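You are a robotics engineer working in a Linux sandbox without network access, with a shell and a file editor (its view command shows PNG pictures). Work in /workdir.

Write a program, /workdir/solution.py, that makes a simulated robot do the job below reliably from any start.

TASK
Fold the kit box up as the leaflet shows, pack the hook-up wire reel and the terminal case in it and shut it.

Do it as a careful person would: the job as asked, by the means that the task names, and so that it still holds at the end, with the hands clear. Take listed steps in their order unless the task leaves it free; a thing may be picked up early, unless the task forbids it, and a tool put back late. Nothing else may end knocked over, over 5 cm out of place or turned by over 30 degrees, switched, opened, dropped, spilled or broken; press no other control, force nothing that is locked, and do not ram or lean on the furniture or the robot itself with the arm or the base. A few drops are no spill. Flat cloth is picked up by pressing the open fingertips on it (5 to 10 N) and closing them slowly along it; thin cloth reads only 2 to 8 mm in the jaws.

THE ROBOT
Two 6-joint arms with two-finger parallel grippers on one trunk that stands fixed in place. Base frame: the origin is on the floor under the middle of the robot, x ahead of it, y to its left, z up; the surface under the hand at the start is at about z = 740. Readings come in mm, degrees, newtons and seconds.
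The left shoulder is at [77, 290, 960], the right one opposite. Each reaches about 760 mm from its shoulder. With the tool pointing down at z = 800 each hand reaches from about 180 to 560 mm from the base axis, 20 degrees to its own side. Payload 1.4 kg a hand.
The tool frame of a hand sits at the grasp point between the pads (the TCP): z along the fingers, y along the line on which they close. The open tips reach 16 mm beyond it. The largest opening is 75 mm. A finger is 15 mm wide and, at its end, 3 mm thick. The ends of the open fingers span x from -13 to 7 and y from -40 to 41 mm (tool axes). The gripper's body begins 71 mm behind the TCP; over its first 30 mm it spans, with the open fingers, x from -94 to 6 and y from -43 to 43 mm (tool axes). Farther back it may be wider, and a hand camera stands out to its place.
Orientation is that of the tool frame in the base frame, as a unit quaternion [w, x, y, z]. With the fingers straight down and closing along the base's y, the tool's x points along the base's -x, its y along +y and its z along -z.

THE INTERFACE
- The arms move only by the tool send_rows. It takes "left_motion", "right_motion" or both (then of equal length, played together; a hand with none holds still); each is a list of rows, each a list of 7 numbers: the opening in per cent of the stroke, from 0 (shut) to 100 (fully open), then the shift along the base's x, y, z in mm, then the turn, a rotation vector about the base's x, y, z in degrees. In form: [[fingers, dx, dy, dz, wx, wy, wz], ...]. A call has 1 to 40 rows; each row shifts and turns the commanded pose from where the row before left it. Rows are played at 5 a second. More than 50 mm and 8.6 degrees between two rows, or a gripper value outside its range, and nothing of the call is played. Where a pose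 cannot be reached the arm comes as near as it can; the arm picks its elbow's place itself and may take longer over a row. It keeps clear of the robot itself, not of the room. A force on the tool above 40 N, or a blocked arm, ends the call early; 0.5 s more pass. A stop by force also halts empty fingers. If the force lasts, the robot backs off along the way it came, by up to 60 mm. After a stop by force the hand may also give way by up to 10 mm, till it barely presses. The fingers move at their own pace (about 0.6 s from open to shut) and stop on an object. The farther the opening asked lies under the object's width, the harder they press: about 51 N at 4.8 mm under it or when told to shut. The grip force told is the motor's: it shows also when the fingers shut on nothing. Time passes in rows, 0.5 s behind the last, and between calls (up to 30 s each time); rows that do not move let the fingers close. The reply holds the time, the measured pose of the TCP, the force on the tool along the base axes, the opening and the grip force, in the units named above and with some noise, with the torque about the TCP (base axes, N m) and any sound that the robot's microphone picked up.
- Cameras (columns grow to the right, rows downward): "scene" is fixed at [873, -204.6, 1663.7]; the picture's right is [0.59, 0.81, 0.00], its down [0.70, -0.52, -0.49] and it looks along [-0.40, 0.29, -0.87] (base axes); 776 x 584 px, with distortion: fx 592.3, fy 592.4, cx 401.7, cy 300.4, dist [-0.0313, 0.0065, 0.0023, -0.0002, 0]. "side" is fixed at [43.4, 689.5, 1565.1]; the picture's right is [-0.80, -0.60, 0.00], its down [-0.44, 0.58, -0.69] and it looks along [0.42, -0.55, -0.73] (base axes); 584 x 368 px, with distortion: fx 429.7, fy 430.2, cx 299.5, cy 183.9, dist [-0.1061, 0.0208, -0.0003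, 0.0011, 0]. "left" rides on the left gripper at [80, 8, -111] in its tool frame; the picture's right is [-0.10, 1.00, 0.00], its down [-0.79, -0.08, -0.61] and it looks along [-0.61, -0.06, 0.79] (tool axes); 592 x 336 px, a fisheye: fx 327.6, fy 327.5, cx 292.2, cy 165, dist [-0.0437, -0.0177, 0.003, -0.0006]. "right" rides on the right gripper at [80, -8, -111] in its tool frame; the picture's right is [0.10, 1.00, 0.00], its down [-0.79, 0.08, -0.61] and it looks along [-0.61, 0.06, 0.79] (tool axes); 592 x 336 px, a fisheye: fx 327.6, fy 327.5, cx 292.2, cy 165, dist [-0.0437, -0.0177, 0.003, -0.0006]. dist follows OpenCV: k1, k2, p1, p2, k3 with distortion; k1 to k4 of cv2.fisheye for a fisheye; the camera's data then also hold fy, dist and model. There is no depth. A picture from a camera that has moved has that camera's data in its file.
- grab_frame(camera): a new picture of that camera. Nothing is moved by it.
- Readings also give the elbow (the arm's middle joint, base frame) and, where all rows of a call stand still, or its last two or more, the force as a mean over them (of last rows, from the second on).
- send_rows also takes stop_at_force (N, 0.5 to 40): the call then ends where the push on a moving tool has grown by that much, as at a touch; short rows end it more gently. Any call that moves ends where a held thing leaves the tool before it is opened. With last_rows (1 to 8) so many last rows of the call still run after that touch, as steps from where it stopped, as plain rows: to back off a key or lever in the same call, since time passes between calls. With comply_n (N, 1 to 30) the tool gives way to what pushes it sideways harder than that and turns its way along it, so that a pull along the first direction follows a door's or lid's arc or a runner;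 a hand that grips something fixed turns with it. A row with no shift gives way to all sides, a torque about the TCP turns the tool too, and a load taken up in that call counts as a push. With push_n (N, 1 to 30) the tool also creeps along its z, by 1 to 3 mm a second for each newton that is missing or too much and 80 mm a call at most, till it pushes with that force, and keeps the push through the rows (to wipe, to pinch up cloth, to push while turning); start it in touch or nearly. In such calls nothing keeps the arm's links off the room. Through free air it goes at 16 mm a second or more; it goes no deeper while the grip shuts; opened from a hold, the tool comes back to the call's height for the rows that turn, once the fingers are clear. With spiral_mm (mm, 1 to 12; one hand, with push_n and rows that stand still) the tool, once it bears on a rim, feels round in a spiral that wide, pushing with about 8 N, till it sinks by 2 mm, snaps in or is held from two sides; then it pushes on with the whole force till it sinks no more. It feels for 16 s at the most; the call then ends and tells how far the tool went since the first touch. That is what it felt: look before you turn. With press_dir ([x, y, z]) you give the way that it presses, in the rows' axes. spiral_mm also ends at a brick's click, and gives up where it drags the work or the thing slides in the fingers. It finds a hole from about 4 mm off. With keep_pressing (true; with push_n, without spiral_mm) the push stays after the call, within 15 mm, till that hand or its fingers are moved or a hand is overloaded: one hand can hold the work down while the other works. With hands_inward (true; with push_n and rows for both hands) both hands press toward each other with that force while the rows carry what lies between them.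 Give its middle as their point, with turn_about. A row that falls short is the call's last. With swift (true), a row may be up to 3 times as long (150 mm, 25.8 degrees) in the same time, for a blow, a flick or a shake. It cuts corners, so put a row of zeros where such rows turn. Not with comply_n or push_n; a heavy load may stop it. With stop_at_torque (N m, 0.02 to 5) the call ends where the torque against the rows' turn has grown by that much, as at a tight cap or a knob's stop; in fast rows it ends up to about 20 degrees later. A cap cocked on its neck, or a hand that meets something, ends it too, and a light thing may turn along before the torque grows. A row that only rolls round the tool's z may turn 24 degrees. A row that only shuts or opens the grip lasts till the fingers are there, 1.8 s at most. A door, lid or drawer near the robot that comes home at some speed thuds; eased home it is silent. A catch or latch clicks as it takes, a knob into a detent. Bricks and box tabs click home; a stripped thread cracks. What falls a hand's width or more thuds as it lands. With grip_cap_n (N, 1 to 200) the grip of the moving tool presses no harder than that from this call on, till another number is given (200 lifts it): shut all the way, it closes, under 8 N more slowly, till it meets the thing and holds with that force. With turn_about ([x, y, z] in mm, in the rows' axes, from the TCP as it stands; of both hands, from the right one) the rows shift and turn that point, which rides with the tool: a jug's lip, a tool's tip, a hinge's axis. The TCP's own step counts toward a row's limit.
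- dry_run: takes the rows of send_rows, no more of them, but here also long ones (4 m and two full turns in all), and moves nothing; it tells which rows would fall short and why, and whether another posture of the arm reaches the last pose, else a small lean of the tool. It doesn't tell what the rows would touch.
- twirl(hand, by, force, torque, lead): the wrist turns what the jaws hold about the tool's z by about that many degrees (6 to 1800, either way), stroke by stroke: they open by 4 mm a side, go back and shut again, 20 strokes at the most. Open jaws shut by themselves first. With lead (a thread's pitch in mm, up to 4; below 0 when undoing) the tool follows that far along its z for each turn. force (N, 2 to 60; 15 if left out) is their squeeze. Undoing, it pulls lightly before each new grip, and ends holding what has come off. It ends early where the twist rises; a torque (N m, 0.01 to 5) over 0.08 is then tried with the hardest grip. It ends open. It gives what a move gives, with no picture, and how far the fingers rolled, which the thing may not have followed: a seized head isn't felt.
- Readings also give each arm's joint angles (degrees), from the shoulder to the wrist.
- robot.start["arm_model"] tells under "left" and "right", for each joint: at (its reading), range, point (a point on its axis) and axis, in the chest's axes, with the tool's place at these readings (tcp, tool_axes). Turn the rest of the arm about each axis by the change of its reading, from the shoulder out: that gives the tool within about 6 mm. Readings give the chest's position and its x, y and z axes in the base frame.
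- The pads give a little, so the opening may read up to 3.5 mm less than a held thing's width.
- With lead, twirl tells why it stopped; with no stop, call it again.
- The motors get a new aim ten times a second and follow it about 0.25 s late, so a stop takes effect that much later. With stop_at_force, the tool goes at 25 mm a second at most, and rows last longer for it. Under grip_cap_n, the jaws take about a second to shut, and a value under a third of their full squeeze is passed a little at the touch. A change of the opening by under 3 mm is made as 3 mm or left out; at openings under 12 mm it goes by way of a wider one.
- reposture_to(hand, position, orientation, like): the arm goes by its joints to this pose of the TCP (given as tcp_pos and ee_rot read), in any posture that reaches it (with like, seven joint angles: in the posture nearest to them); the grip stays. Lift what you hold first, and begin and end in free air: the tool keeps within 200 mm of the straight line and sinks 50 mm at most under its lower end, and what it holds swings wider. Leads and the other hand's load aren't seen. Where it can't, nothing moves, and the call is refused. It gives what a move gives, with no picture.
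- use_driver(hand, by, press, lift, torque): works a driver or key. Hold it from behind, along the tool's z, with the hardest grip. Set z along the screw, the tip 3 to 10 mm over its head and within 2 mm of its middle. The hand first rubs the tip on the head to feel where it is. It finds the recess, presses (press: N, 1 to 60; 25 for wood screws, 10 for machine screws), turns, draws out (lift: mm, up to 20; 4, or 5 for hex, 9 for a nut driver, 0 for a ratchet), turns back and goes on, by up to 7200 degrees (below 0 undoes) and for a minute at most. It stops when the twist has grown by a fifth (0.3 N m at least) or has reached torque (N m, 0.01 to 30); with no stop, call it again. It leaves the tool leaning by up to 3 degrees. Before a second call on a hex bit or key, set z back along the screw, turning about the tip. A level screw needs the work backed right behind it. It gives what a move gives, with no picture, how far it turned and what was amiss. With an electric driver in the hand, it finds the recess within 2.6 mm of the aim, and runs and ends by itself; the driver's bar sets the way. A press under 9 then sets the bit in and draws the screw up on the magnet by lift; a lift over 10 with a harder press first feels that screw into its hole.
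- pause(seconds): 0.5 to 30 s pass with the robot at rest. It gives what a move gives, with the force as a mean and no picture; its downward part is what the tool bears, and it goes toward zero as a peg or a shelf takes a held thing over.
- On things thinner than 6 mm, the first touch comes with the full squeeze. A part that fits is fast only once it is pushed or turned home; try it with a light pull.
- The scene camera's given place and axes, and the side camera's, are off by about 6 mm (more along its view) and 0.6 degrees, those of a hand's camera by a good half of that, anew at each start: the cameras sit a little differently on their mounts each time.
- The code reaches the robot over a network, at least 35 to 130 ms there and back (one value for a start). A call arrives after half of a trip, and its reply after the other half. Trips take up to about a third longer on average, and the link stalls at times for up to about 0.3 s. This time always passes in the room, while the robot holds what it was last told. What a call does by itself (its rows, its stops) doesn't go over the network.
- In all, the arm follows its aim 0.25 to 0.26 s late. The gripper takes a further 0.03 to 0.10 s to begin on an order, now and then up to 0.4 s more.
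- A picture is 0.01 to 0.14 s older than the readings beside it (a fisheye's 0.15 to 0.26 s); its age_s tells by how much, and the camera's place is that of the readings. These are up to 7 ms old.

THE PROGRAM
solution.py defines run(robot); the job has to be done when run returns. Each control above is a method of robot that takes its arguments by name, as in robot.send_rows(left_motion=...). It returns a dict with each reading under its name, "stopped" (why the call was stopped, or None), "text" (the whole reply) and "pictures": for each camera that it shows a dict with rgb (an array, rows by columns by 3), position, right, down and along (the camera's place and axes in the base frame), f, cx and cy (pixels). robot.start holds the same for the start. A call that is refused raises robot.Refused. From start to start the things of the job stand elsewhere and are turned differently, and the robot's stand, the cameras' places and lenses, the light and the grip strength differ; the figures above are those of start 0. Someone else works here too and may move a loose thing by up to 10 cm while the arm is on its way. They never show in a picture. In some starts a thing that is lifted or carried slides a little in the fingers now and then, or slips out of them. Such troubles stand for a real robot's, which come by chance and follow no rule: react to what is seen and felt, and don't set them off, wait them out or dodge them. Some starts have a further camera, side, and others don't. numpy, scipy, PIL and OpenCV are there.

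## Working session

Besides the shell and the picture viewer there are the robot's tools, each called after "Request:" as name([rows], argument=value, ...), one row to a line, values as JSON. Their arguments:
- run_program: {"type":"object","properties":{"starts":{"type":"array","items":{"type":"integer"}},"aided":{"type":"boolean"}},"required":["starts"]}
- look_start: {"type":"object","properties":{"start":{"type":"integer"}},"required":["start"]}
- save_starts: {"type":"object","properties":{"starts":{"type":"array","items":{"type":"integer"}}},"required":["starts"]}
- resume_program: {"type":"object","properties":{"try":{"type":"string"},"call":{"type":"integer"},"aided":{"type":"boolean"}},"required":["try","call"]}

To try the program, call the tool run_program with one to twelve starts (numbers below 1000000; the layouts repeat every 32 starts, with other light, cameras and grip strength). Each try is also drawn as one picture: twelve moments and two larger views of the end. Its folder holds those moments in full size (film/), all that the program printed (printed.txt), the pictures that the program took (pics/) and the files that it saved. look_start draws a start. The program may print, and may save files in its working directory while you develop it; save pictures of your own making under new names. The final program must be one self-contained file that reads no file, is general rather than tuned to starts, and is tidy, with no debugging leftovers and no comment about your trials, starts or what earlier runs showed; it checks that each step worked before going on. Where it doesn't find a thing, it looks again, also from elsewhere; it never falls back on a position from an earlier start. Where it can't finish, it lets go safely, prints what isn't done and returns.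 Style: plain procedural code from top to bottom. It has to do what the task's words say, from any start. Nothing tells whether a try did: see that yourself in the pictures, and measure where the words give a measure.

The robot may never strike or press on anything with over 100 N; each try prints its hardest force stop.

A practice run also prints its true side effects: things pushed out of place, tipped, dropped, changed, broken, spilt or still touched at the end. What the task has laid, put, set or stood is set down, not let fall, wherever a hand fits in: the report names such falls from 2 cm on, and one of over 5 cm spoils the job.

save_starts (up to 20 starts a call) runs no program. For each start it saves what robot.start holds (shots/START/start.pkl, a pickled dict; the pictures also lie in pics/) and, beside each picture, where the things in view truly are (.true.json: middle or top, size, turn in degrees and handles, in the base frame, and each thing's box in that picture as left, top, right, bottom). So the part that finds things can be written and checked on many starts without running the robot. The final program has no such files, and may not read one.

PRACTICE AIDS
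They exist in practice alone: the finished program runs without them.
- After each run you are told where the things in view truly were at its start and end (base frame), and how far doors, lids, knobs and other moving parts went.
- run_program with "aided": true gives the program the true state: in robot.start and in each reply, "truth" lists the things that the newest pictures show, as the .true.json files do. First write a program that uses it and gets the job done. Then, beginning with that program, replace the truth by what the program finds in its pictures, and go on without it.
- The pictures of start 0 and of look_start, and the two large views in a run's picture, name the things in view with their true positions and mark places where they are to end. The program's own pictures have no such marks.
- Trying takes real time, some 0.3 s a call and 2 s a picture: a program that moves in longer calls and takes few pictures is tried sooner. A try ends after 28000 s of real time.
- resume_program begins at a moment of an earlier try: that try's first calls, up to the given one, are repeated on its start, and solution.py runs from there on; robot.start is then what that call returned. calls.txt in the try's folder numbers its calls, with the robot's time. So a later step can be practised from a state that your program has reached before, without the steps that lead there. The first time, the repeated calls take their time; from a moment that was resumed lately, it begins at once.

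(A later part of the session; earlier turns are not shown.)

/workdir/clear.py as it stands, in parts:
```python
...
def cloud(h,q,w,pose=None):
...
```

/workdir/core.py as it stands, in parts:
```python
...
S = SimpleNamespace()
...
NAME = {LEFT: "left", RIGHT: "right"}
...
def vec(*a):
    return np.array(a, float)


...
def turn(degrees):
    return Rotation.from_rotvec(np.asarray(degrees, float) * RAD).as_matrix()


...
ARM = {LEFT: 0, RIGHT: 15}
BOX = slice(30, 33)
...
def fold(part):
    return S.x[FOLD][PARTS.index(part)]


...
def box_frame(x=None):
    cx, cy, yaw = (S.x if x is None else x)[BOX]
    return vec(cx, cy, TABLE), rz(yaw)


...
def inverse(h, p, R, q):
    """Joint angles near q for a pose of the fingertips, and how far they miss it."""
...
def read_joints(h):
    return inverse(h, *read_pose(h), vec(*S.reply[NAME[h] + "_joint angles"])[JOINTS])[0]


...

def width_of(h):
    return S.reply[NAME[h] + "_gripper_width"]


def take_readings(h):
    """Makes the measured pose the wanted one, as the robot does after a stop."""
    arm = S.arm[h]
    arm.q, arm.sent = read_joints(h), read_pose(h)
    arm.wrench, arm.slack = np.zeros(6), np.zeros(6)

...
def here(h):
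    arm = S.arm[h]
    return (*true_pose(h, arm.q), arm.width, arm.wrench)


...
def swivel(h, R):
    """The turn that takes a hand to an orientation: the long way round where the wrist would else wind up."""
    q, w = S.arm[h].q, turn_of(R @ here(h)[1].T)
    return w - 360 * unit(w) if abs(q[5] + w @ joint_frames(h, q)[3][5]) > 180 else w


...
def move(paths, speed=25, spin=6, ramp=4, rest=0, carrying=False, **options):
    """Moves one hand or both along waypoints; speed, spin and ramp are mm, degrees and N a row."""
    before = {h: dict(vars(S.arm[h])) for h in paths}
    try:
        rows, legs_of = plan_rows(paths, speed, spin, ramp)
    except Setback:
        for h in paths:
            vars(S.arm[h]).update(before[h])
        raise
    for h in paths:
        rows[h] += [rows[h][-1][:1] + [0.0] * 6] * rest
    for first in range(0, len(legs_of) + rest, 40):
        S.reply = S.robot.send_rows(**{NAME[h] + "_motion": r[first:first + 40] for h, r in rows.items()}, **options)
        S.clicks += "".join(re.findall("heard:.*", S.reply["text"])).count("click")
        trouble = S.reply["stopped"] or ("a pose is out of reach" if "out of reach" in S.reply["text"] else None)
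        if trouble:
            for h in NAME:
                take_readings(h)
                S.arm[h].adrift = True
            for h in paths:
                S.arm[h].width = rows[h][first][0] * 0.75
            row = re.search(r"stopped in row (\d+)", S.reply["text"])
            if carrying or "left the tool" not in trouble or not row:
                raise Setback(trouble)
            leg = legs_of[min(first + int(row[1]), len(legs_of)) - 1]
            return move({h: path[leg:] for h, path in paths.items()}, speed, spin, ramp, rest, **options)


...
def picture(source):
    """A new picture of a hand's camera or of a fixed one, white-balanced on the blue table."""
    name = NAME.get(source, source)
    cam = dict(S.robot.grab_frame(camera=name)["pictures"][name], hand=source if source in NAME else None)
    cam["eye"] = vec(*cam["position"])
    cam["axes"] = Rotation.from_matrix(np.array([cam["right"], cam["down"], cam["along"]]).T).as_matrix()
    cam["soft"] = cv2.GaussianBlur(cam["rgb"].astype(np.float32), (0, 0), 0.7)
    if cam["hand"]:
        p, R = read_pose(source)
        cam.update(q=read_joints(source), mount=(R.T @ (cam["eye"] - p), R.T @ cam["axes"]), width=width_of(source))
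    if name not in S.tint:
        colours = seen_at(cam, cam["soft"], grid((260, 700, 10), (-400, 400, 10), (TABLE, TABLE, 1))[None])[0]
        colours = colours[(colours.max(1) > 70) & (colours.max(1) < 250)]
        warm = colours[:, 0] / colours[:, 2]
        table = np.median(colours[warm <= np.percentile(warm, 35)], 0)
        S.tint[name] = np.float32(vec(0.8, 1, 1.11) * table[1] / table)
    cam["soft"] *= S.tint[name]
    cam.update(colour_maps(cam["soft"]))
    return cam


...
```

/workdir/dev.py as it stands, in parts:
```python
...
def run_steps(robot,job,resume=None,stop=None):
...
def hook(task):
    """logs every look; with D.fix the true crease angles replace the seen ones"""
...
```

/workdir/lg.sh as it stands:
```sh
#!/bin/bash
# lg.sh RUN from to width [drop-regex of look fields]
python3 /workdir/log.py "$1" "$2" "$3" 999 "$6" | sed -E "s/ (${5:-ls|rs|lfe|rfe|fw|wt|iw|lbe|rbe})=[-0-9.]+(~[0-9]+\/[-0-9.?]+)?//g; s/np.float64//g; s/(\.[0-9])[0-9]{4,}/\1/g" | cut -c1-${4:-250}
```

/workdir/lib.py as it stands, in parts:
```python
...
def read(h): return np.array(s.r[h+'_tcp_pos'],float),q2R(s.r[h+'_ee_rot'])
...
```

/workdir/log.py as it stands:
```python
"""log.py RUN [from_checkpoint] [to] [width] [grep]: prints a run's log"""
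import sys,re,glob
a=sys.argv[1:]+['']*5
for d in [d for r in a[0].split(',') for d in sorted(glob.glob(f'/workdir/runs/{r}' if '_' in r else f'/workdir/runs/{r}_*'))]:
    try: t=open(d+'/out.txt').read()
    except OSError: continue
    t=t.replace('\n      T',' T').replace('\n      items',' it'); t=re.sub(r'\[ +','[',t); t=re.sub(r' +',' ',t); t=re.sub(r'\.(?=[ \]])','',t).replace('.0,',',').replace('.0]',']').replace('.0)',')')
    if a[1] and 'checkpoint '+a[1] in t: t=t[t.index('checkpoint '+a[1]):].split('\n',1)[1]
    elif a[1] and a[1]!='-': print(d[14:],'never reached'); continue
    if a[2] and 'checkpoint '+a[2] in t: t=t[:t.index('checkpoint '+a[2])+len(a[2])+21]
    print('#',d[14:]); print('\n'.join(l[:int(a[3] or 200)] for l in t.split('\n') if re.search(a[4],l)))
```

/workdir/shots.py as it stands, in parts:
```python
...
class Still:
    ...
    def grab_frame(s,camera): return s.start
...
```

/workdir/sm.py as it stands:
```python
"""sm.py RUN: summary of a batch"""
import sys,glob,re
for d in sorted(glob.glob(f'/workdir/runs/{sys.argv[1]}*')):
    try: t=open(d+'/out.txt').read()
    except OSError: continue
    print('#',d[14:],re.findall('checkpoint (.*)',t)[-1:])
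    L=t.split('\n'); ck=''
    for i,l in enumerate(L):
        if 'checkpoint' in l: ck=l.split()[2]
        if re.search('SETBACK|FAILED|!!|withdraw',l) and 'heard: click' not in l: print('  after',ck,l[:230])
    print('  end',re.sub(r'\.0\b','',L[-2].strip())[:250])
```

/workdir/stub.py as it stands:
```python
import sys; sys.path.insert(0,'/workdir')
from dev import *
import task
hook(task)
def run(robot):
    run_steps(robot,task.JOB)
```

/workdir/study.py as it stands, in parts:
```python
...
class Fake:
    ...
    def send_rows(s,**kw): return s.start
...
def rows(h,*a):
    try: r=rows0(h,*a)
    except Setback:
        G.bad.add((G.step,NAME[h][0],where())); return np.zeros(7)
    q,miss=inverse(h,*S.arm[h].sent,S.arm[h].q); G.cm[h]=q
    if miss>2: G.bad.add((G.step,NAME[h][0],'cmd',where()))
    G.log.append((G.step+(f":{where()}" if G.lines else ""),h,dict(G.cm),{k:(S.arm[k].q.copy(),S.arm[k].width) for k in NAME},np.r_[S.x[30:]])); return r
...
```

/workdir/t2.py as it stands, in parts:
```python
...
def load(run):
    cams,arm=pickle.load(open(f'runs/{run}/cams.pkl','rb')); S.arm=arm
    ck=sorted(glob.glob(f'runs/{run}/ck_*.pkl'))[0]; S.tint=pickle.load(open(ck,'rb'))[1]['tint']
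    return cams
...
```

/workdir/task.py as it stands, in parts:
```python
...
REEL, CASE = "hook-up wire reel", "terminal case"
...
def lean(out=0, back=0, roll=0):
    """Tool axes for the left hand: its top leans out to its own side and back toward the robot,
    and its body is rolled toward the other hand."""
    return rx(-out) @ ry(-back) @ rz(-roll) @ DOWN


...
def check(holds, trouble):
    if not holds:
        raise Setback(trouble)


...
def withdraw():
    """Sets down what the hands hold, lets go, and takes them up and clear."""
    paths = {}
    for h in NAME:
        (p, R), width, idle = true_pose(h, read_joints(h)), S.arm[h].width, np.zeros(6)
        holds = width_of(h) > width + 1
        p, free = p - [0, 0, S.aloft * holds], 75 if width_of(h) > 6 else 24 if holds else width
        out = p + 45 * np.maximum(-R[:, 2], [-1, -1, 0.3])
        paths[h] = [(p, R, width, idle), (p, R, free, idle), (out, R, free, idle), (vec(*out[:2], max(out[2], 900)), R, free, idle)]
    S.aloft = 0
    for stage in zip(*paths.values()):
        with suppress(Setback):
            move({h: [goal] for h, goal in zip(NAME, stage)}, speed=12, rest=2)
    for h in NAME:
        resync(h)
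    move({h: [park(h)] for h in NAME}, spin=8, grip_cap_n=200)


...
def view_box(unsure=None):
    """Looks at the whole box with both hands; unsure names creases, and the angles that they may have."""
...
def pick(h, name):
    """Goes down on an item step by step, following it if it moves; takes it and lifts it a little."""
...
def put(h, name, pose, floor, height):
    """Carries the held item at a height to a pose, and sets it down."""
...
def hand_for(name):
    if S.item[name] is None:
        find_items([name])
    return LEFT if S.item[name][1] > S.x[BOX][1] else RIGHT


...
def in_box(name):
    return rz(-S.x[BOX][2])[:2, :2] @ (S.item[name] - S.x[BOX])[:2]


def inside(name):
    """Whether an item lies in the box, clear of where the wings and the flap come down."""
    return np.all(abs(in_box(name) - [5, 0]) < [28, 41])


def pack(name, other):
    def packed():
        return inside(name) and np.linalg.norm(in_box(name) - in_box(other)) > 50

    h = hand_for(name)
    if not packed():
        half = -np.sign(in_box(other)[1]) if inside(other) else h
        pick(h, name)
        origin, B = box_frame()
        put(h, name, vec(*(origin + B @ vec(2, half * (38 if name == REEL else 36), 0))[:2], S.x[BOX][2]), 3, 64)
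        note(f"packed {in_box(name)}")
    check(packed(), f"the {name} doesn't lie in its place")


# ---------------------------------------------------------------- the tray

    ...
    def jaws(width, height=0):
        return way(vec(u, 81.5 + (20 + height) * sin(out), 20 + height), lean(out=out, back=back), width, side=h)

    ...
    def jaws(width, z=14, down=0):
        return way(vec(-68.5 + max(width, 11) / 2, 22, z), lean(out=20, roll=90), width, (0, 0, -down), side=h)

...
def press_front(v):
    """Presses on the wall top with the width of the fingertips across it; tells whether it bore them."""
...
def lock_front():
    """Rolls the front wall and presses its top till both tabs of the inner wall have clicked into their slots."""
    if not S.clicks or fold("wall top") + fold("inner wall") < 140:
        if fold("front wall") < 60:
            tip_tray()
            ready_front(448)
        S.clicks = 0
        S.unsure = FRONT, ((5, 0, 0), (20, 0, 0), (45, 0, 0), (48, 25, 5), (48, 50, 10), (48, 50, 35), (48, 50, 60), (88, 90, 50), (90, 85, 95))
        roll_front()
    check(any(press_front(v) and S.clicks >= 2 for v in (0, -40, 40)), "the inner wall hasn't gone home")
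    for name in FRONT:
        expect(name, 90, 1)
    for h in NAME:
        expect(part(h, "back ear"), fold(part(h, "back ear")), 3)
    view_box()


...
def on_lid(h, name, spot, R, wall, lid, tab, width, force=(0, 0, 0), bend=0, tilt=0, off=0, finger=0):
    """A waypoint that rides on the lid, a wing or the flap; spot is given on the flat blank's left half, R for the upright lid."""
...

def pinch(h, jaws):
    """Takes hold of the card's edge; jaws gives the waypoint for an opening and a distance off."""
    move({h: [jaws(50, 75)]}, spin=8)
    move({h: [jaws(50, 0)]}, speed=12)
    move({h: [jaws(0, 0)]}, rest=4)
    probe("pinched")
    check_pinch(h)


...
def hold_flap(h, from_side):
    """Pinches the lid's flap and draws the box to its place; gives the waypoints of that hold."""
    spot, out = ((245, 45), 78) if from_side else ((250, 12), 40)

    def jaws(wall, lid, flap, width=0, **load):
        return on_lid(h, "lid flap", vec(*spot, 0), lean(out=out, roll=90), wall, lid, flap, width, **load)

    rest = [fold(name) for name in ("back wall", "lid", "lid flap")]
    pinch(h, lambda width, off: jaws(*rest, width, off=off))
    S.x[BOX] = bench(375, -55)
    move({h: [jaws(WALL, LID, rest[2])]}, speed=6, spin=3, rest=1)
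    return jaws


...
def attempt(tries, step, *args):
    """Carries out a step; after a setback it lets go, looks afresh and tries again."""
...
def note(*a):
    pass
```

```bash
cd /workdir; cat > t16.py <<'E'
import pickle,sys,clear
from core import *
np.set_printoptions(precision=1,suppress=True,linewidth=200)
for r,n,h in (('073_start45',146,1),('073_start50',66,-1),('073_start62',93,-1)):
    cams,S.arm=pickle.load(open(f'runs/{r}/cams.pkl','rb'))
    for c in cams:
        if c['tag']=='setback' and c['n']==n:
            S.reply=c['reply']; C={k:clear.cloud(k,read_joints(k),width_of(k)) for k in NAME}; c_=C[h]
            d=np.hypot(np.maximum(c_[:,0]-150,0),np.maximum(c_[:,2]-850,0))-c_[:,3]
            print(r,d.min(),c_[d.argmin()],clear.gap(C[1],C[-1]),c['x'][ARM[h]:ARM[h]+9])
            cam=c_[c_[:,4]==3]; fore=c_[c_[:,4]==7]; print(clear.gap(cam,fore), clear.gap(c_[c_[:,4]==1],fore), clear.gap(c_[c_[:,4]==2],fore),clear.gap(c_[c_[:,4]==4],fore))
E
python3 t16.py
```

```text
073_start45 50.18937023003076 [220.2  47.5 838.8  20.    3. ] (123, 'body', 'finger') [-0.6  0.4 -0.3  6.4  1.7  1.8 10.4  0.8 -3.8]
(113, 'cam', 'fore') (101, 'body', 'fore') (21, 'motor', 'fore') (62, 'stick', 'fore')
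073_start50 50.786215555782746 [ 220.8 -138.6  836.    20.     3. ] (132, 'finger', 'body') [-0.2  0.6  0.  -2.8 -0.3  3.   1.9 -0.1  5.2]
(114, 'cam', 'fore') (100, 'body', 'fore') (21, 'motor', 'fore') (62, 'stick', 'fore')
073_start62 49.10391663827727 [219.1 -85.7 837.2  20.    3. ] (130, 'finger', 'body') [-0.5  0.2  0.2 -1.  -0.6  0.2  3.8  1.8  1.9]
(114, 'cam', 'fore') (102, 'body', 'fore') (21, 'motor', 'fore') (63, 'stick', 'fore')
```

```bash
cd /workdir; grep -l "meet the robot" runs/0[5-7]*/out.txt; grep -h -A1 "meet the robot" runs/06*/out.txt runs/072*/out.txt | cut -c1-200 | head -20; grep -n "def press_base" -A 3 old/task_073.py; grep -n "press_base" old/task_068.py
```

```text
runs/065_start36/out.txt
runs/073_start45/out.txt
runs/073_start50/out.txt
runs/073_start62/out.txt
[183] !! ["right hand out of reach, approached as far as the arm can: row 5 (row 5: the arm would meet the robot's body; short by 6.0 mm and 0.0 degrees)"]
[183] SETBACK a pose is out of reach ['shift_tray:452', 'move:345']
--
[185] !! ["right hand out of reach, approached as far as the arm can: row 1 (row 1: the arm would meet the robot's body; short by 8.0 mm and 1.0 degrees)"]
[185] SETBACK a pose is out of reach ['withdraw:54', 'move:345']
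--
[203] !! ["right hand out of reach, approached as far as the arm can: row 6 (row 6: the arm would meet the robot's body; short by 3.0 mm and 0.0 degrees)"]
[203] SETBACK a pose is out of reach ['shift_tray:452', 'move:345']
--
[205] !! ["right hand out of reach, approached as far as the arm can: row 1 (row 1: the arm would meet the robot's body; short by 7.0 mm and 1.0 degrees)"]
withdraw failed a pose is out of reach
323:def press_base(h, force, spot=(3, 16)):
324-    """Holds the base down with the shut fingertips."""
325-    R = lean(out=28, back=13)
326-    spot = vec(*spot, 3 + corner_drop(R))
286:def press_base(h, force, spot=(3, 16)):
382:    press_base(-h, 18)
439:    press_base(-h, 14)
530:    press_base(-h, 19, (13, 24))
```

```bash
cd /workdir; cat > t16.py <<'E'
import pickle,sys,clear,task
from core import *
np.set_printoptions(precision=1,suppress=True,linewidth=200)
n,st,*_=pickle.load(open('runs/073_start50/ck_crease_lid.pkl','rb')); vars(S).update(st)
print(S.x[BOX],S.x[15:24],[fold(k) for k in ("back wall","lid","lid flap")]); print(S.arm[-1].range.T)
h=-1
rest=[fold(k) for k in ("back wall","lid","lid flap")]
q=S.arm[h].q; a=here(h)
for off in (75,50,25,0):
    p,R,_,_=task.on_lid(h,"lid flap",vec(245,45,0),task.lean(out=78,roll=90),*rest,50,off=off)
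    if off==75:
        w=swivel(h,R)
        for t in np.linspace(0,1,14):
            pp=a[0]+(p-a[0])*t; q,m=inverse(h,pp-S.x[21:24],turn(w*t)@a[1],q); print('   ',pp,q-S.x[15:21],round(m,1))
    q,m=inverse(h,p-S.x[21:24],R,q); print(off,p,q-S.x[15:21],round(m,1))
E
python3 t16.py
```

```text
[366.  -53.6   0.8] [-0.1  0.3  0.2 -2.8 -0.3  3.1  0.6 -0.4  4. ] [np.float64(44.40505717111596), np.float64(41.6844051901404), np.float64(0.00047810298508625215)]
[[-148.  -88.    2.  -88.    2. -118.]
 [ 173.  118.  175.   88.  178.  118.]]
    [ 289.9 -165.   914.9] [ 27.3 -15.8 131.2  42.7  92.   25.6] 0.0
    [ 304.4 -165.4  915.3] [ 23.5 -16.4 133.1  37.1  86.6  17.5] 0.0
    [ 318.9 -165.8  915.8] [ 19.6 -16.2 134.6  31.9  80.4   9.7] 0.0
    [ 333.4 -166.3  916.3] [ 15.6 -14.9 135.4  27.2  73.5   2.3] 0.0
    [ 347.9 -166.7  916.7] [ 11.7 -12.6 135.6  23.   66.2  -4.9] 0.0
    [ 362.4 -167.1  917.2] [  8.2  -9.4 134.9  19.6  58.7 -11.9] 0.0
    [ 376.9 -167.5  917.6] [  5.   -5.3 133.3  17.3  51.2 -18.9] 0.0
    [ 391.4 -167.9  918.1] [  2.2  -0.4 130.6  16.3  43.9 -26.1] 0.0
    [ 405.9 -168.4  918.5] [ -0.1   4.9 126.8  17.1  36.8 -33.9] 0.0
    [ 420.4 -168.8  919. ] [ -1.9  10.9 121.5  20.5  30.2 -42.9] 0.0
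    [ 434.9 -169.2  919.4] [ -3.2  17.4 114.3  27.8  24.2 -54.2] 0.0
    [ 449.4 -169.6  919.9] [ -4.2  25.3 104.3  40.9  19.1 -69.6] 0.0
    [ 463.9 -170.   920.3] [ -4.8  35.5  89.9  62.6  15.4 -91.3] 0.0
    [ 478.4 -170.5  920.8] [  -5.1   49.3   69.8   92.5   14.1 -119.2] 0.0
75 [ 478.4 -170.5  920.8] [  -5.1   49.3   69.8   92.5   14.1 -119.2] 0.0
50 [ 477.7 -146.   915.6] [  -1.9   45.    77.3   76.4   12.8 -105.9] 0.0
25 [ 477.  -121.6  910.4] [  1.4  40.8  85.3  57.5  12.3 -90.5] 0.0
0 [476.3 -97.1 905.2] [  4.7  37.7  92.6  38.1  12.7 -74.8] 0.0
```

```bash
cd /workdir; for r in 065 066 072 073; do python3 sm.py $r | grep -E "^#|SETBACK|after (pack|fold_flap|map_table|clear_item)" | grep -v "after fold_flap.*left the tool" | grep -B1 -E "after (pack|fold_flap|map_table|clear_item)" | cut -c1-220; done; python3 sm.py 073 | grep -A3 start62 | cut -c1-200
```

```text
# 066_start41 ['clear_itemreel call 51 t=74.0 cpu=17']
  after clear_itemreel [55] SETBACK the left hand can't reach [398. 389. 801.] ['clear_item:231', 'pick:194', 'move:329', 'plan_rows:316', 'rows_to:295']
  after clear_itemreel [76] SETBACK the left hand can't reach [399. 388. 768.] ['clear_item:231', 'pick:194', 'move:329', 'plan_rows:316', 'rows_to:295']
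  after clear_itemreel [103] SETBACK the left hand can't reach [398. 388. 768.] ['clear_item:231', 'pick:194', 'move:329', 'plan_rows:316', 'rows_to:295']
  after clear_itemreel [130] SETBACK the left hand can't reach [398. 388. 768.] ['clear_item:231', 'pick:194', 'move:329', 'plan_rows:316', 'rows_to:295']
  after clear_itemreel FAILED GiveUp('it went wrong too often') ['attempt:902']
--
# 066_start44 ['finish call 447 t=801.6 cpu=35']
  after packcase [436] SETBACK the wings don't go into the box ['shut_lid:878', 'lower_lid:830', 'check:37']
--
# 066_start47 ['finish call 426 t=773.2 cpu=35']
  after packcase [415] SETBACK the wings don't go into the box ['shut_lid:878', 'lower_lid:830', 'check:37']
# 066_start48 ['finish call 416 t=794.6 cpu=33']
  after packcase [405] SETBACK the wings don't go into the box ['shut_lid:878', 'lower_lid:830', 'check:37']
# 072_start60 ['finish call 456 t=834.2 cpu=40']
  after clear_itemreel [51] SETBACK the terminal case isn't where it was ['clear_item:232', 'pick:190', 'check:37']
# 073_start62 ['finish call 484 t=834.8 cpu=35']
  after map_table [41] !! ['stopped in row 6 (right hand): the held thing left the tool; the commanded pose is now the measured one']
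  after map_table [41] SETBACK stopped in row 6 (right hand): the held thing left the tool; the commanded pose is now the measured one ['clear_item:233', 'put:210', 'move:354']
# 073_start62 ['finish call 484 t=834.8 cpu=35']
  after map_table [41] !! ['stopped in row 6 (right hand): the held thing left the tool; the commanded pose is now the measured one']
  after map_table [41] SETBACK stopped in row 6 (right hand): the held thing left the tool; the commanded pose is now the measured one ['clear_item:233', 'put:210', 'move:354']
  after centre_blank [92] !! ["right hand out of reach, approached as far as the arm can: row 7 (row 7: the arm would meet the robot's body; short by 11.0 mm and 2.0 degrees)"]
```

```bash
cd /workdir; python3 - <<'E'
s=open('core.py').read()
s=s.replace('''def width_of(h):
    return S.reply[NAME[h] + "_gripper_width"]
''','''def width_of(h):
    return S.reply[NAME[h] + "_gripper_width"]


def heard(reply):
    """Counts the clicks that a reply tells of, and passes it on."""
    S.clicks += "".join(re.findall("heard:.*", reply["text"])).count("click")
    return reply
''')
s=s.replace('''        S.reply = S.robot.send_rows(**{NAME[h] + "_motion": r[first:first + 40] for h, r in rows.items()}, **options)
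        S.clicks += "".join(re.findall("heard:.*", S.reply["text"])).count("click")
''','''        S.reply = heard(S.robot.send_rows(**{NAME[h] + "_motion": r[first:first + 40] for h, r in rows.items()}, **options))
''')
s=s.replace('''dict(S.robot.grab_frame(camera=name)["pictures"][name], hand''','''dict(heard(S.robot.grab_frame(camera=name))["pictures"][name], hand''')
open('core.py','w').write(s)
s=open('task.py').read()
s=s.replace('''    R = lean(out=28, back=13)
''','''    R = lean(out=28, back=np.interp(S.x[BOX][0], [345, 440], [9.5, 13]))
''')
s=s.replace('''        out = p + 45 * np.maximum(-R[:, 2], [-1, -1, 0.3])
''','''        out = p + np.maximum(-45 * R[:, 2], [min(10, 360 - p[0]), -45, 14])
''')
s=s.replace('''    check(any(press_front(v) and S.clicks >= 2 for v in (0, -40, 40)), "the inner wall hasn't gone home")
''','''    borne = 0
    for v in (0, -40, 40):
        if not borne or S.clicks < 2:
            borne += press_front(v)
    check(borne == 3 or borne and S.clicks >= 2, "the inner wall hasn't gone home")
''')
s=s.replace('''def pinch(h, jaws):
    """Takes hold of the card's edge; jaws gives the waypoint for an opening and a distance off."""
    move({h: [jaws(50, 75)]}, spin=8)
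''','''def pinch(h, jaws, start=75):
    """Takes hold of the card's edge; jaws gives the waypoint for an opening and a distance off."""
    move({h: [jaws(50, start)]}, spin=8)
''')
s=s.replace('''    spot, out = ((245, 45), 78) if from_side else ((250, 12), 40)
''','''    spot, out, start = ((245, 45), 78, 55) if from_side else ((250, 12), 40, 75)
''')
s=s.replace('''jaws(*rest, width, off=off))''','''jaws(*rest, width, off=off), start)''')
old=s[s.index('def pack(name, other):'):s.index('# ---------------------------------------------------------------- the tray')]
new='''def pack(name, other):
    """Sets an item down in the half of the box that is free."""
    h = hand_for(name)
    half = -np.sign(in_box(other)[1]) if inside(other) else h
    pick(h, name)
    origin, B = box_frame()
    put(h, name, vec(*(origin + B @ vec(2, half * (38 if name == REEL else 36), 0))[:2], S.x[BOX][2]), 3, 64)
    note(f"packed {in_box(name)}")
    check(inside(name) and np.linalg.norm(in_box(name) - in_box(other)) > 50, f"the {name} doesn't lie in its place")


'''
s=s.replace(old,new)
open('task.py','w').write(s)
E
git diff --stat 2>/dev/null; diff old/task_073.py task.py; grep -n "checkpoint" runs/073_start41/out.txt | tail -5
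cat > solution.py <<'E'
import sys; sys.path.insert(0,'/workdir')
from dev import *
import task
hook(task)
def run(robot):
    J=task.JOB
    S.test=1
    run_steps(robot,J[:20]+[(1,again)]+J[20:])
def again():
    for a,b in ((task.REEL,task.CASE),(task.CASE,task.REEL)):
        task.withdraw(); task.view_box(); S.item[a]=None
        task.attempt(2,task.pack,a,b)
E
```

```text
51c51
<         out = p + 45 * np.maximum(-R[:, 2], [-1, -1, 0.3])
---
>         out = p + np.maximum(-45 * R[:, 2], [min(10, 360 - p[0]), -45, 14])
247,249c247
<     def packed():
<         return inside(name) and np.linalg.norm(in_box(name) - in_box(other)) > 50
< 
---
>     """Sets an item down in the half of the box that is free."""
251,257c249,254
<     if not packed():
<         half = -np.sign(in_box(other)[1]) if inside(other) else h
<         pick(h, name)
<         origin, B = box_frame()
<         put(h, name, vec(*(origin + B @ vec(2, half * (38 if name == REEL else 36), 0))[:2], S.x[BOX][2]), 3, 64)
<         note(f"packed {in_box(name)}")
<     check(packed(), f"the {name} doesn't lie in its place")
---
>     half = -np.sign(in_box(other)[1]) if inside(other) else h
>     pick(h, name)
>     origin, B = box_frame()
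>     put(h, name, vec(*(origin + B @ vec(2, half * (38 if name == REEL else 36), 0))[:2], S.x[BOX][2]), 3, 64)
>     note(f"packed {in_box(name)}")
>     check(inside(name) and np.linalg.norm(in_box(name) - in_box(other)) > 50, f"the {name} doesn't lie in its place")
325c322
<     R = lean(out=28, back=13)
---
>     R = lean(out=28, back=np.interp(S.x[BOX][0], [345, 440], [9.5, 13]))
622c619,623
<     check(any(press_front(v) and S.clicks >= 2 for v in (0, -40, 40)), "the inner wall hasn't gone home")
---
>     borne = 0
>     for v in (0, -40, 40):
>         if not borne or S.clicks < 2:
>             borne += press_front(v)
>     check(borne == 3 or borne and S.clicks >= 2, "the inner wall hasn't gone home")
654c655
< def pinch(h, jaws):
---
> def pinch(h, jaws, start=75):
656c657
<     move({h: [jaws(50, 75)]}, spin=8)
---
>     move({h: [jaws(50, start)]}, spin=8)
754c755
<     spot, out = ((245, 45), 78) if from_side else ((250, 12), 40)
---
>     spot, out, start = ((245, 45), 78, 55) if from_side else ((250, 12), 40, 75)
760c761
<     pinch(h, lambda width, off: jaws(*rest, width, off=off))
---
>     pinch(h, lambda width, off: jaws(*rest, width, off=off), start)
218:== checkpoint fold_flap call 384 t=722.9 cpu=29
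227:== checkpoint packreel call 399 t=743.1 cpu=29
236:== checkpoint packcase call 414 t=767.7 cpu=30
263:== checkpoint shut_lid call 450 t=817.2 cpu=33
266:== checkpoint finish call 452 t=821.4 cpu=33
```

Request:
resume_program(try="073_start41", call=414, aided=true)

```text
start 41: the program ran to its end; ended at 908 s after 97 calls; force stops 0; side effects: none; picture: runs/075_start41/film.png
truly, at the start (base frame, mm): kit box middle [466.0, 84.0, 741.0], turned -109.0 degrees; hook-up wire reel middle [392.0, -109.0, 749.0], turned -95.0 degrees; kit box inside top [468.0, 83.0, 743.0], turned -109.0 degrees; terminal case middle [397.0, 383.0, 749.0], turned -88.0 degrees; kit box left front ear middle [414.0, 214.0, 741.0], turned to -0.0 degrees (shut 90.0, open 0.0); kit box inner wall middle [329.0, 132.0, 741.0], turned to 0.0 degrees (shut 90.0, open 0.0); kit box wall top middle [355.0, 123.0, 741.0], turned to -0.0 degrees (shut 90.0, open 0.0); kit box front wall middle [380.0, 114.0, 741.0], turned to -0.0 degrees (shut 90.0, open 0.0); kit box left side middle [501.0, 183.0, 741.0], turned to -0.0 degrees (shut 90.0, open 0.0); kit box right front ear middle [344.0, 15.0, 741.0], turned to -0.0 degrees (shut 90.0, open 0.0); kit box right side middle [431.0, -16.0, 741.0], turned to -0.0 degrees (shut 90.0, open 0.0); kit box left back ear middle [586.0, 153.0, 741.0], turned to 0.0 degrees (shut 90.0, open 0.0); orange workshop t-shirt middle [659.0, -388.0, 776.0], its own corners (two of the hem, then the upper outer ends) [[664.0, -308.0, 742.0], [682.0, -384.0, 741.0], [561.0, -405.0, 741.0], [732.0, -328.0, 743.0]], the middle of its top edge [607.0, -479.0, 742.0], 17% lying open; kit box back wall middle [552.0, 53.0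, 741.0], turned to -0.0 degrees (shut 90.0, open 0.0); kit box right back ear middle [516.0, -46.0, 741.0], turned to 0.0 degrees (shut 90.0, open 0.0)
truly, at the end (base frame, mm): kit box middle [403.0, -3.0, 741.0], turned -92.0 degrees; hook-up wire reel middle [404.0, -45.0, 752.0], turned -94.0 degrees; kit box inside top [405.0, -3.0, 743.0], turned -92.0 degrees; terminal case middle [407.0, 41.0, 752.0], turned -92.0 degrees; kit box right side middle [400.0, -85.0, 766.0], turned to 89.6 degrees (shut 90.0, open 0.0); kit box right lid wing middle [405.0, -78.0, 770.0], turned to 95.5 degrees (shut 90.0, open 0.0); kit box right front ear middle [337.0, -53.0, 766.0], turned to 89.6 degrees (shut 90.0, open 0.0); kit box left side middle [406.0, 79.0, 766.0], turned to 89.6 degrees (shut 90.0, open 0.0); kit box left front ear middle [342.0, 52.0, 766.0], turned to 89.6 degrees (shut 90.0, open 0.0); kit box left lid wing middle [411.0, 73.0, 770.0], turned to 92.5 degrees (shut 90.0, open 0.0); kit box wall top middle [339.0, 0.0, 790.0], turned to 88.8 degrees (shut 90.0, open 0.0); kit box right back ear middle [464.0, -60.0, 766.0], turned to 89.4 degrees (shut 90.0, open 0.0); kit box front wall middle [336.0, 0.0, 766.0], turned to 89.4 degrees (shut 90.0, open 0.0); kit box inner wall middle [343.0, -1.0, 766.0], turned to 90.3 degrees (shut 90.0, open 0.0); kit box lid flap middle [348.0, -1.0, 766.0], turned to 85.4 degrees (shut 90.0, open 0.0); kit box lid middle [410.0, -3.0, 787.0], turned to 94.3 degrees (shut 90.0, open 0.0)
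truly, parts that move: kit box left front ear turns from 90 (shut) to 0 (open) degrees: -0 at the start, -14.8 to 150 on the way, 89.6 at the end; kit box inner wall turns from 90 (shut) to 0 (open) degrees: 0 at the start, 0 to 108.1 on the way, 90.3 at the end; kit box wall top turns from 90 (shut) to 0 (open) degrees: -0 at the start, -0 to 97.3 on the way, 88.8 at the end; kit box front wall turns from 90 (shut) to 0 (open) degrees: -0 at the start, -0 to 91.5 on the way, 89.4 at the end; kit box left side turns from 90 (shut) to 0 (open) degrees: -0 at the start, -0 to 141.6 on the way, 89.6 at the end; kit box right front ear turns from 90 (shut) to 0 (open) degrees: -0 at the start, -18.3 to 150.7 on the way, 89.6 at the end; kit box right side turns from 90 (shut) to 0 (open) degrees: -0 at the start, -0 to 142.7 on the way, 89.6 at the end; kit box left back ear turns from 90 (shut) to 0 (open) degrees: 0 at the start, -14.8 to 151.5 on the way, 89.4 at the end
```

```bash
cd /workdir; cp stub.py solution.py; cut -c1-230 runs/075_start41/out.txt | head -60; ./lg.sh 073_start41 fold_flap packcase 230
```

```text
resumed ('073_start41', 'packcase')
[421]   look l 134/226 off0.00 box [406.7  -1.9  -0.2] err [ 2.7  3.1 -0.2] lfe=89~0/89.6 rfe=89~0/89.6 lbe=86~0/88.0 rbe=86~0/87.0 fw=91~0/89.4 wt=90~1/88.9 iw=90~1/90.3 bw=43~1/? l=51~1/? llw=88~1/92.6 rlw=93~1/96.0 lf=66~6/66.7
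[422]   look r 119/214 off0.00 box [406.6  -2.6  -0.5] err [ 2.6  2.4 -0.5] rfe=89~0/89.6 lbe=86~0/88.0 rbe=86~0/87.0 fw=91~0/89.4 wt=90~1/88.9 iw=90~1/90.3 bw=42~1/? l=51~1/? llw=88~1/92.6 rlw=93~1/96.0 lf=66~6/66.7
      items [([405.0, -41.0, 752.0], -2.0, 0), ([406.0, 17.0, 752.0], -1.0, 0)]
      items [([405.0, -41.0, 752.0], -2.0, 0), ([406.0, 17.0, 752.0], -1.0, 0)]
      items [([405.0, -41.0, 752.0], -2.0, 0), ([406.0, 17.0, 752.0], -1.0, 0)]
      items [([405.0, -41.0, 752.0], -2.0, 0), ([406.0, 17.0, 752.0], -1.0, 0)]
      items [([405.0, -41.0, 752.0], -2.0, 0), ([406.0, 17.0, 752.0], -1.0, 0)]
[430]   hook-up wire reel [409.1 -36.    0. ] [65, 30, 0]
      items [([405.0, -41.0, 752.0], -2.0, 0), ([406.0, 17.0, 752.0], -1.0, 0)]
[432]   hook-up wire reel [407.8 -36.    0. ] [30, 0]
      items [([405.0, -41.0, 752.0], -2.0, 0), ([406.0, 17.0, 752.0], -1.0, 0)]
[434]   hook-up wire reel [406.4 -35.6   0. ] [0]
      items [([406.0, -47.0, 752.0], -2.0, 0), ([406.0, 17.0, 752.0], -1.0, 0)]
[443]   packed [  3.3 -38.4]
[450]   look l 125/225 off0.00 box [407.8  -2.   -0.3] err [ 3.8  4.  -0.3] rfe=89~0/89.6 lbe=86~0/88.0 rbe=86~0/87.0 fw=91~0/89.4 wt=90~1/88.9 iw=90~1/90.3 bw=42~1/? l=51~1/? llw=88~1/92.6 rlw=94~1/96.0 lf=66~6/68.2
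[451]   look r 110/206 off0.00 box [407.6  -2.5  -0.5] err [ 3.6  3.5 -0.5] rfe=89~0/89.6 lbe=86~0/88.0 rbe=86~0/87.0 fw=91~0/89.4 wt=90~1/88.9 iw=90~1/90.3 bw=42~1/? l=51~1/? llw=88~1/92.6 rlw=94~1/96.0 lf=66~6/68.2
      items [([406.0, -47.0, 752.0], -2.0, 0), ([406.0, 17.0, 752.0], -1.0, 0)]
      items [([406.0, -47.0, 752.0], -2.0, 0), ([406.0, 17.0, 752.0], -1.0, 0)]
      items [([406.0, -47.0, 752.0], -2.0, 0), ([406.0, 17.0, 752.0], -1.0, 0)]
      items [([406.0, -47.0, 752.0], -2.0, 0), ([406.0, 17.0, 752.0], -1.0, 0)]
      items [([406.0, -47.0, 752.0], -2.0, 0), ([406.0, 17.0, 752.0], -1.0, 0)]
[459]   terminal case [409.6  16.   -0.7] [65, 30, 0]
      items [([406.0, -47.0, 752.0], -2.0, 0), ([406.0, 17.0, 752.0], -1.0, 0)]
[461]   terminal case [408.7  15.6  -2. ] [30, 0]
      items [([406.0, -47.0, 752.0], -2.0, 0), ([406.0, 17.0, 752.0], -1.0, 0)]
[463]   terminal case [408.2  14.7  -0.7] [0]
      items [([407.0, -47.0, 752.0], -2.0, 0), ([407.0, 38.0, 752.0], -1.0, 0)]
[472]   packed [ 2.4 38.7]
== checkpoint again call 472 t=852.1 cpu=18
[474]   look l 139/220 off0.00 box [407.3  -2.1  -0.5] err [ 2.3  2.9 -0.5] rfe=89~0/89.6 lbe=86~0/88.0 rbe=86~0/87.0 fw=91~0/89.4 wt=90~1/88.9 iw=90~1/90.3 bw=40~1/? l=51~1/? llw=88~1/92.6 rlw=93~1/96.0 lf=66~6/68.2
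[475]   look r 134/211 off0.00 box [407.4  -2.9  -0.6] err [ 2.4  2.1 -0.6] lbe=86~0/88.0 rbe=86~0/87.0 fw=91~0/89.4 wt=90~1/88.9 iw=90~1/90.3 bw=39~1/? l=51~1/? llw=88~1/92.6 rlw=93~1/96.0 lf=66~6/68.2
[478] (72, np.float64(50.56791306177261), 2, 0, 40) l: tip[-70.1  -9.2  28.8] lag[ 0.4  0.8 -1.2] F[-2.3  1.1 -0.4] w0.0 r: tip[72.7 -9.5 59.3] lag[-2.3  1.  -2.7] F[ 2.6 -0.8 -0.3] w52.7
      T bw=78.8 fw=89.4 iw=90.3 lbe=88.8 lfe=89.6 llw=92.6 l=46.1 rbe=88.7 rfe=89.6 rlw=96.0 rs=89.1 wt=88.8 box=(406.0, -5.0, 741.0, -1.0, 0)
[480] (88, np.float64(52.56791306177261), 3, 0, 46) l: tip[-69.6  -9.1  28.7] lag[ 0.9  0.9 -1.3] F[-3.9  0.1  1.1] w0.0 r: tip[55.4 -9.  59.5] lag[ 0.3  1.5 -3.2] F[ 5.6 -0.  -0.4] w59.0
      T bw=90.5 lbe=90.0 l=55.2 lf=68.1 rbe=90.0 box=(406.0, -5.0, 742.0, -1.0, 0)
[482] (87, 56, 2, 0.9, 54) l: tip[-69.1  -9.3  28.9] lag[ 1.4  0.7 -1.1] F[-3.5  0.8  0.6] w0.0 r: tip[52.1 -9.2 59. ] lag[ 0.2  1.3 -5.3] F[ 3.9 -0.1  0.2] w66.1
      T l=58.7 box=(407.0, -4.0, 741.0, -1.0, 0)
[484] (85, 66, 0.5, 1.2, 56) l: tip[-69.2  -9.6  29. ] lag[ 1.3  0.4 -1. ] F[-1.4  1.  -0.3] w0.0 r: tip[ 49.  -10.1  55.6] lag[-1.3  0.4 -6.2] F[3.  0.9 0.9] w66.1
      T l=66.6 box=(407.0, -5.0, 741.0, -1.0, 0)
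[488]   look l 51/73 off0.00 box [407.9  -0.6  -1. ] err [0.9 4.4 0. ] lbe=86~0/89.8 rbe=86~0/89.8 fw=91~0/89.4 wt=90~1/88.8 iw=90~1/90.3 bw=88~1/90.3 l=70~2/67.4 llw=88~1/? rlw=93~1/96.0 lf=67~1/68.0
[489]   look r 28/51 off0.00 box [407.9  -1.   -1.1] err [ 0.9  4.  -0.1] lbe=86~0/89.8 rbe=86~0/89.8 fw=91~0/89.4 wt=90~1/88.8 iw=90~1/90.3 bw=88~1/90.3 l=70~1/67.4 llw=88~1/? rlw=93~1/96.0 lf=67~1/68.0
[491] (np.float64(77.21419625895138), np.float64(70.25554992323883), 2) l: tip[-64.3  11.1  76. ] lag[-0.3  3.1 -1.8] F[-3.1  0.2  0.7] w0.0 r: tip[ 50.9 -10.2  55.5] lag[-2.8  0.3 -2.5] F[ 3.2 -0.3  1.7] w58.2
      T bw=87.5 l=72.0 lf=78.0 box=(405.0, -4.0, 741.0, -1.0, 0)
[493] (90, np.float64(69.22774994267061), 3.8) l: tip[-56.4  10.6  76.6] lag[2.7 2.6 0.1] F[-2.4  2.   0.1] w0.0 r: tip[ 51.  -10.5  55.6] lag[-2.8 -0.  -2.7] F[ 2.2 -1.1  1.6] w58.3
      T bw=86.3 lbe=89.3 lf=96.3 rbe=89.3 box=(404.0, -4.0, 741.0, -2.0, 0)
[495] (104, np.float64(69.22774994267061), 5.3) l: tip[-49.4  11.   75. ] lag[4.2 3.  1.4] F[-4.7  1.7  0.7] w0.0 r: tip[ 51.7 -10.6  55.8] lag[-2.2 -0.1 -2.5] F[ 4.6 -0.6  2.3] w58.4
      T bw=85.6 l=73.0 lf=115.3 box=(404.0, -3.0, 741.0, -2.0, 0)
[497] (104, np.float64(76.22774994267061), 5.3) l: tip[-51.   10.8  59. ] lag[4.6 2.8 0.4] F[-4.1  0.1  1.2] w0.0 r: tip[48.8 -9.6 52.4] lag[-3.7  0.9 -3.4] F[ 6.1 -1.6  3. ] w58.4
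      T bw=86.3 l=80.4 lf=120.3 box=(403.0, -3.0, 741.0, -2.0, 0)
[499] off l: tip[-81.6   7.9  62.7] lag[ 0.6 -0.1  1.1] F[ 1.6 -0.9 -1.3] w0.0 r: tip[ 46.3 -11.1  45.6] lag[-3.7 -0.6 -8.2] F[0.5 0.3 1.9] w58.2
      T bw=87.2 l=90.3 lf=88.9
[501] pressed l: tip[-81.8   7.9  62.6] lag[ 0.4 -0.1  1. ] F[ 0.6 -0.4 -0.5] w0.0 r: tip[ 44.8 -12.4  42.7] lag[-2.6 -1.9 -7.3] F[-1.3 -1.2  6.5] w58.2
      T bw=88.9 l=93.9 lf=86.0 rbe=90.8
[507]   look l 161/198 off0.00 box [404.2  -0.7  -2.1] err [ 1.2  2.3 -0.1] lbe=90~3/? rbe=90~3/89.4 fw=91~0/89.4 wt=90~1/88.8 iw=90~1/90.3 bw=89~1/? l=94~1/94.3 llw=90~3/92.5 rlw=90~3/95.5 lf=90~5/85.4
[508]   look r 169/206 off0.00 box [404.1  -1.   -2.3] err [ 1.1  2.  -0.3] lbe=90~3/? rbe=90~3/89.4 fw=91~0/89.4 wt=90~1/88.8 iw=90~1/90.3 bw=89~1/? l=94~1/94.3 llw=90~3/92.5 rlw=90~3/95.5 lf=90~5/85.4
== checkpoint shut_lid call 508 t=902.3 cpu=22
[509] end
      T ls=89.6 rbe=89.4
== checkpoint finish call 510 t=907.6 cpu=22
# 073_start41
[386] hook-up wire reel [298.2 -261.9 -27.8] [65, 30, 0] it [([296, -262, 749], -29, 0), ([299, 312, 749], 43, 0)]
[388] hook-up wire reel [296.4 -261.9 -27.7] [30, 0] it [([296, -262, 749], -29, 0), ([299, 312, 749], 43, 0)]
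[390] hook-up wire reel [294.7 -261.9 -27.6] [0] it [([405, -41, 752], -2, 0), ([299, 312, 749], 43, 0)]
[399] packed [2.3 -32.2]
== checkpoint packreel call 399 t=743.1 cpu=29 it [([405, -41, 752], -2, 0), ([299, 312, 749], 43, 0)]
[401] terminal case [297.8 315.8 43.3] [65, 30, 0] it [([405, -41, 752], -2, 0), ([299, 312, 749], 43, 0)]
[403] terminal case [296.9 316.3 43.3] [30, 0] it [([405, -41, 752], -2, 0), ([299, 312, 749], 43, 0)]
[405] terminal case [292.4 320.3 43.3] [0] it [([405, -41, 752], -2, 0), ([406, 17, 752], -1, 0)]
[414] packed [1.9 19.5]
== checkpoint packcase call 414 
```

```bash
cd /workdir; python3 - <<'E'
import pickle,glob,collections
C=collections.Counter()
for f in glob.glob('shots/*/start.pkl'):
    s=pickle.load(open(f,'rb'))
    for k,c in s['pictures'].items(): C[k,c.get('model'),c['rgb'].shape]+=1
print(C)
import json
C=collections.Counter()
for d in glob.glob('runs/07[23]*')+glob.glob('runs/06[56]*'):
    for f in sorted(glob.glob(d+'/pics/*.json'))[:12]:
        if 'true' in f: continue
        c=json.load(open(f)); C[f.split('_')[-1],c.get('model')]+=1
print(C)
E
ls runs/073_start41/pics | head; grep -n "core.picture\|picture(" dev.py study.py
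```

```text
Counter({('scene', 'radial', (584, 776, 3)): 32, ('right', 'fisheye', (336, 592, 3)): 32, ('left', 'fisheye', (336, 592, 3)): 32, ('side', 'radial', (368, 584, 3)): 32})
Counter({('left.json', 'fisheye'): 252, ('right.json', 'fisheye'): 168, ('scene.json', 'radial'): 42, ('side.json', 'radial'): 42})
000_left.json
000_left.png
000_right.json
000_right.png
000_scene.json
000_scene.png
000_side.json
000_side.png
002_left.json
002_left.png
dev.py:30:    for c in cams or ('scene',): keep(core.picture(c),tag)
dev.py:98:        cam=core.picture(h); keep(cam,'pic'); say('      items',[(D.truth[k]['centre'],D.truth[k]['yaw']+90,D.truth[k]['tilt']) for k in (task.REEL,task.CASE) if D.tn.get(k)==D.n]); return cam
dev.py:101:_picture=core.picture
dev.py:103:    D.last=_picture(h); return D.last
dev.py:104:core.picture=_pic
```

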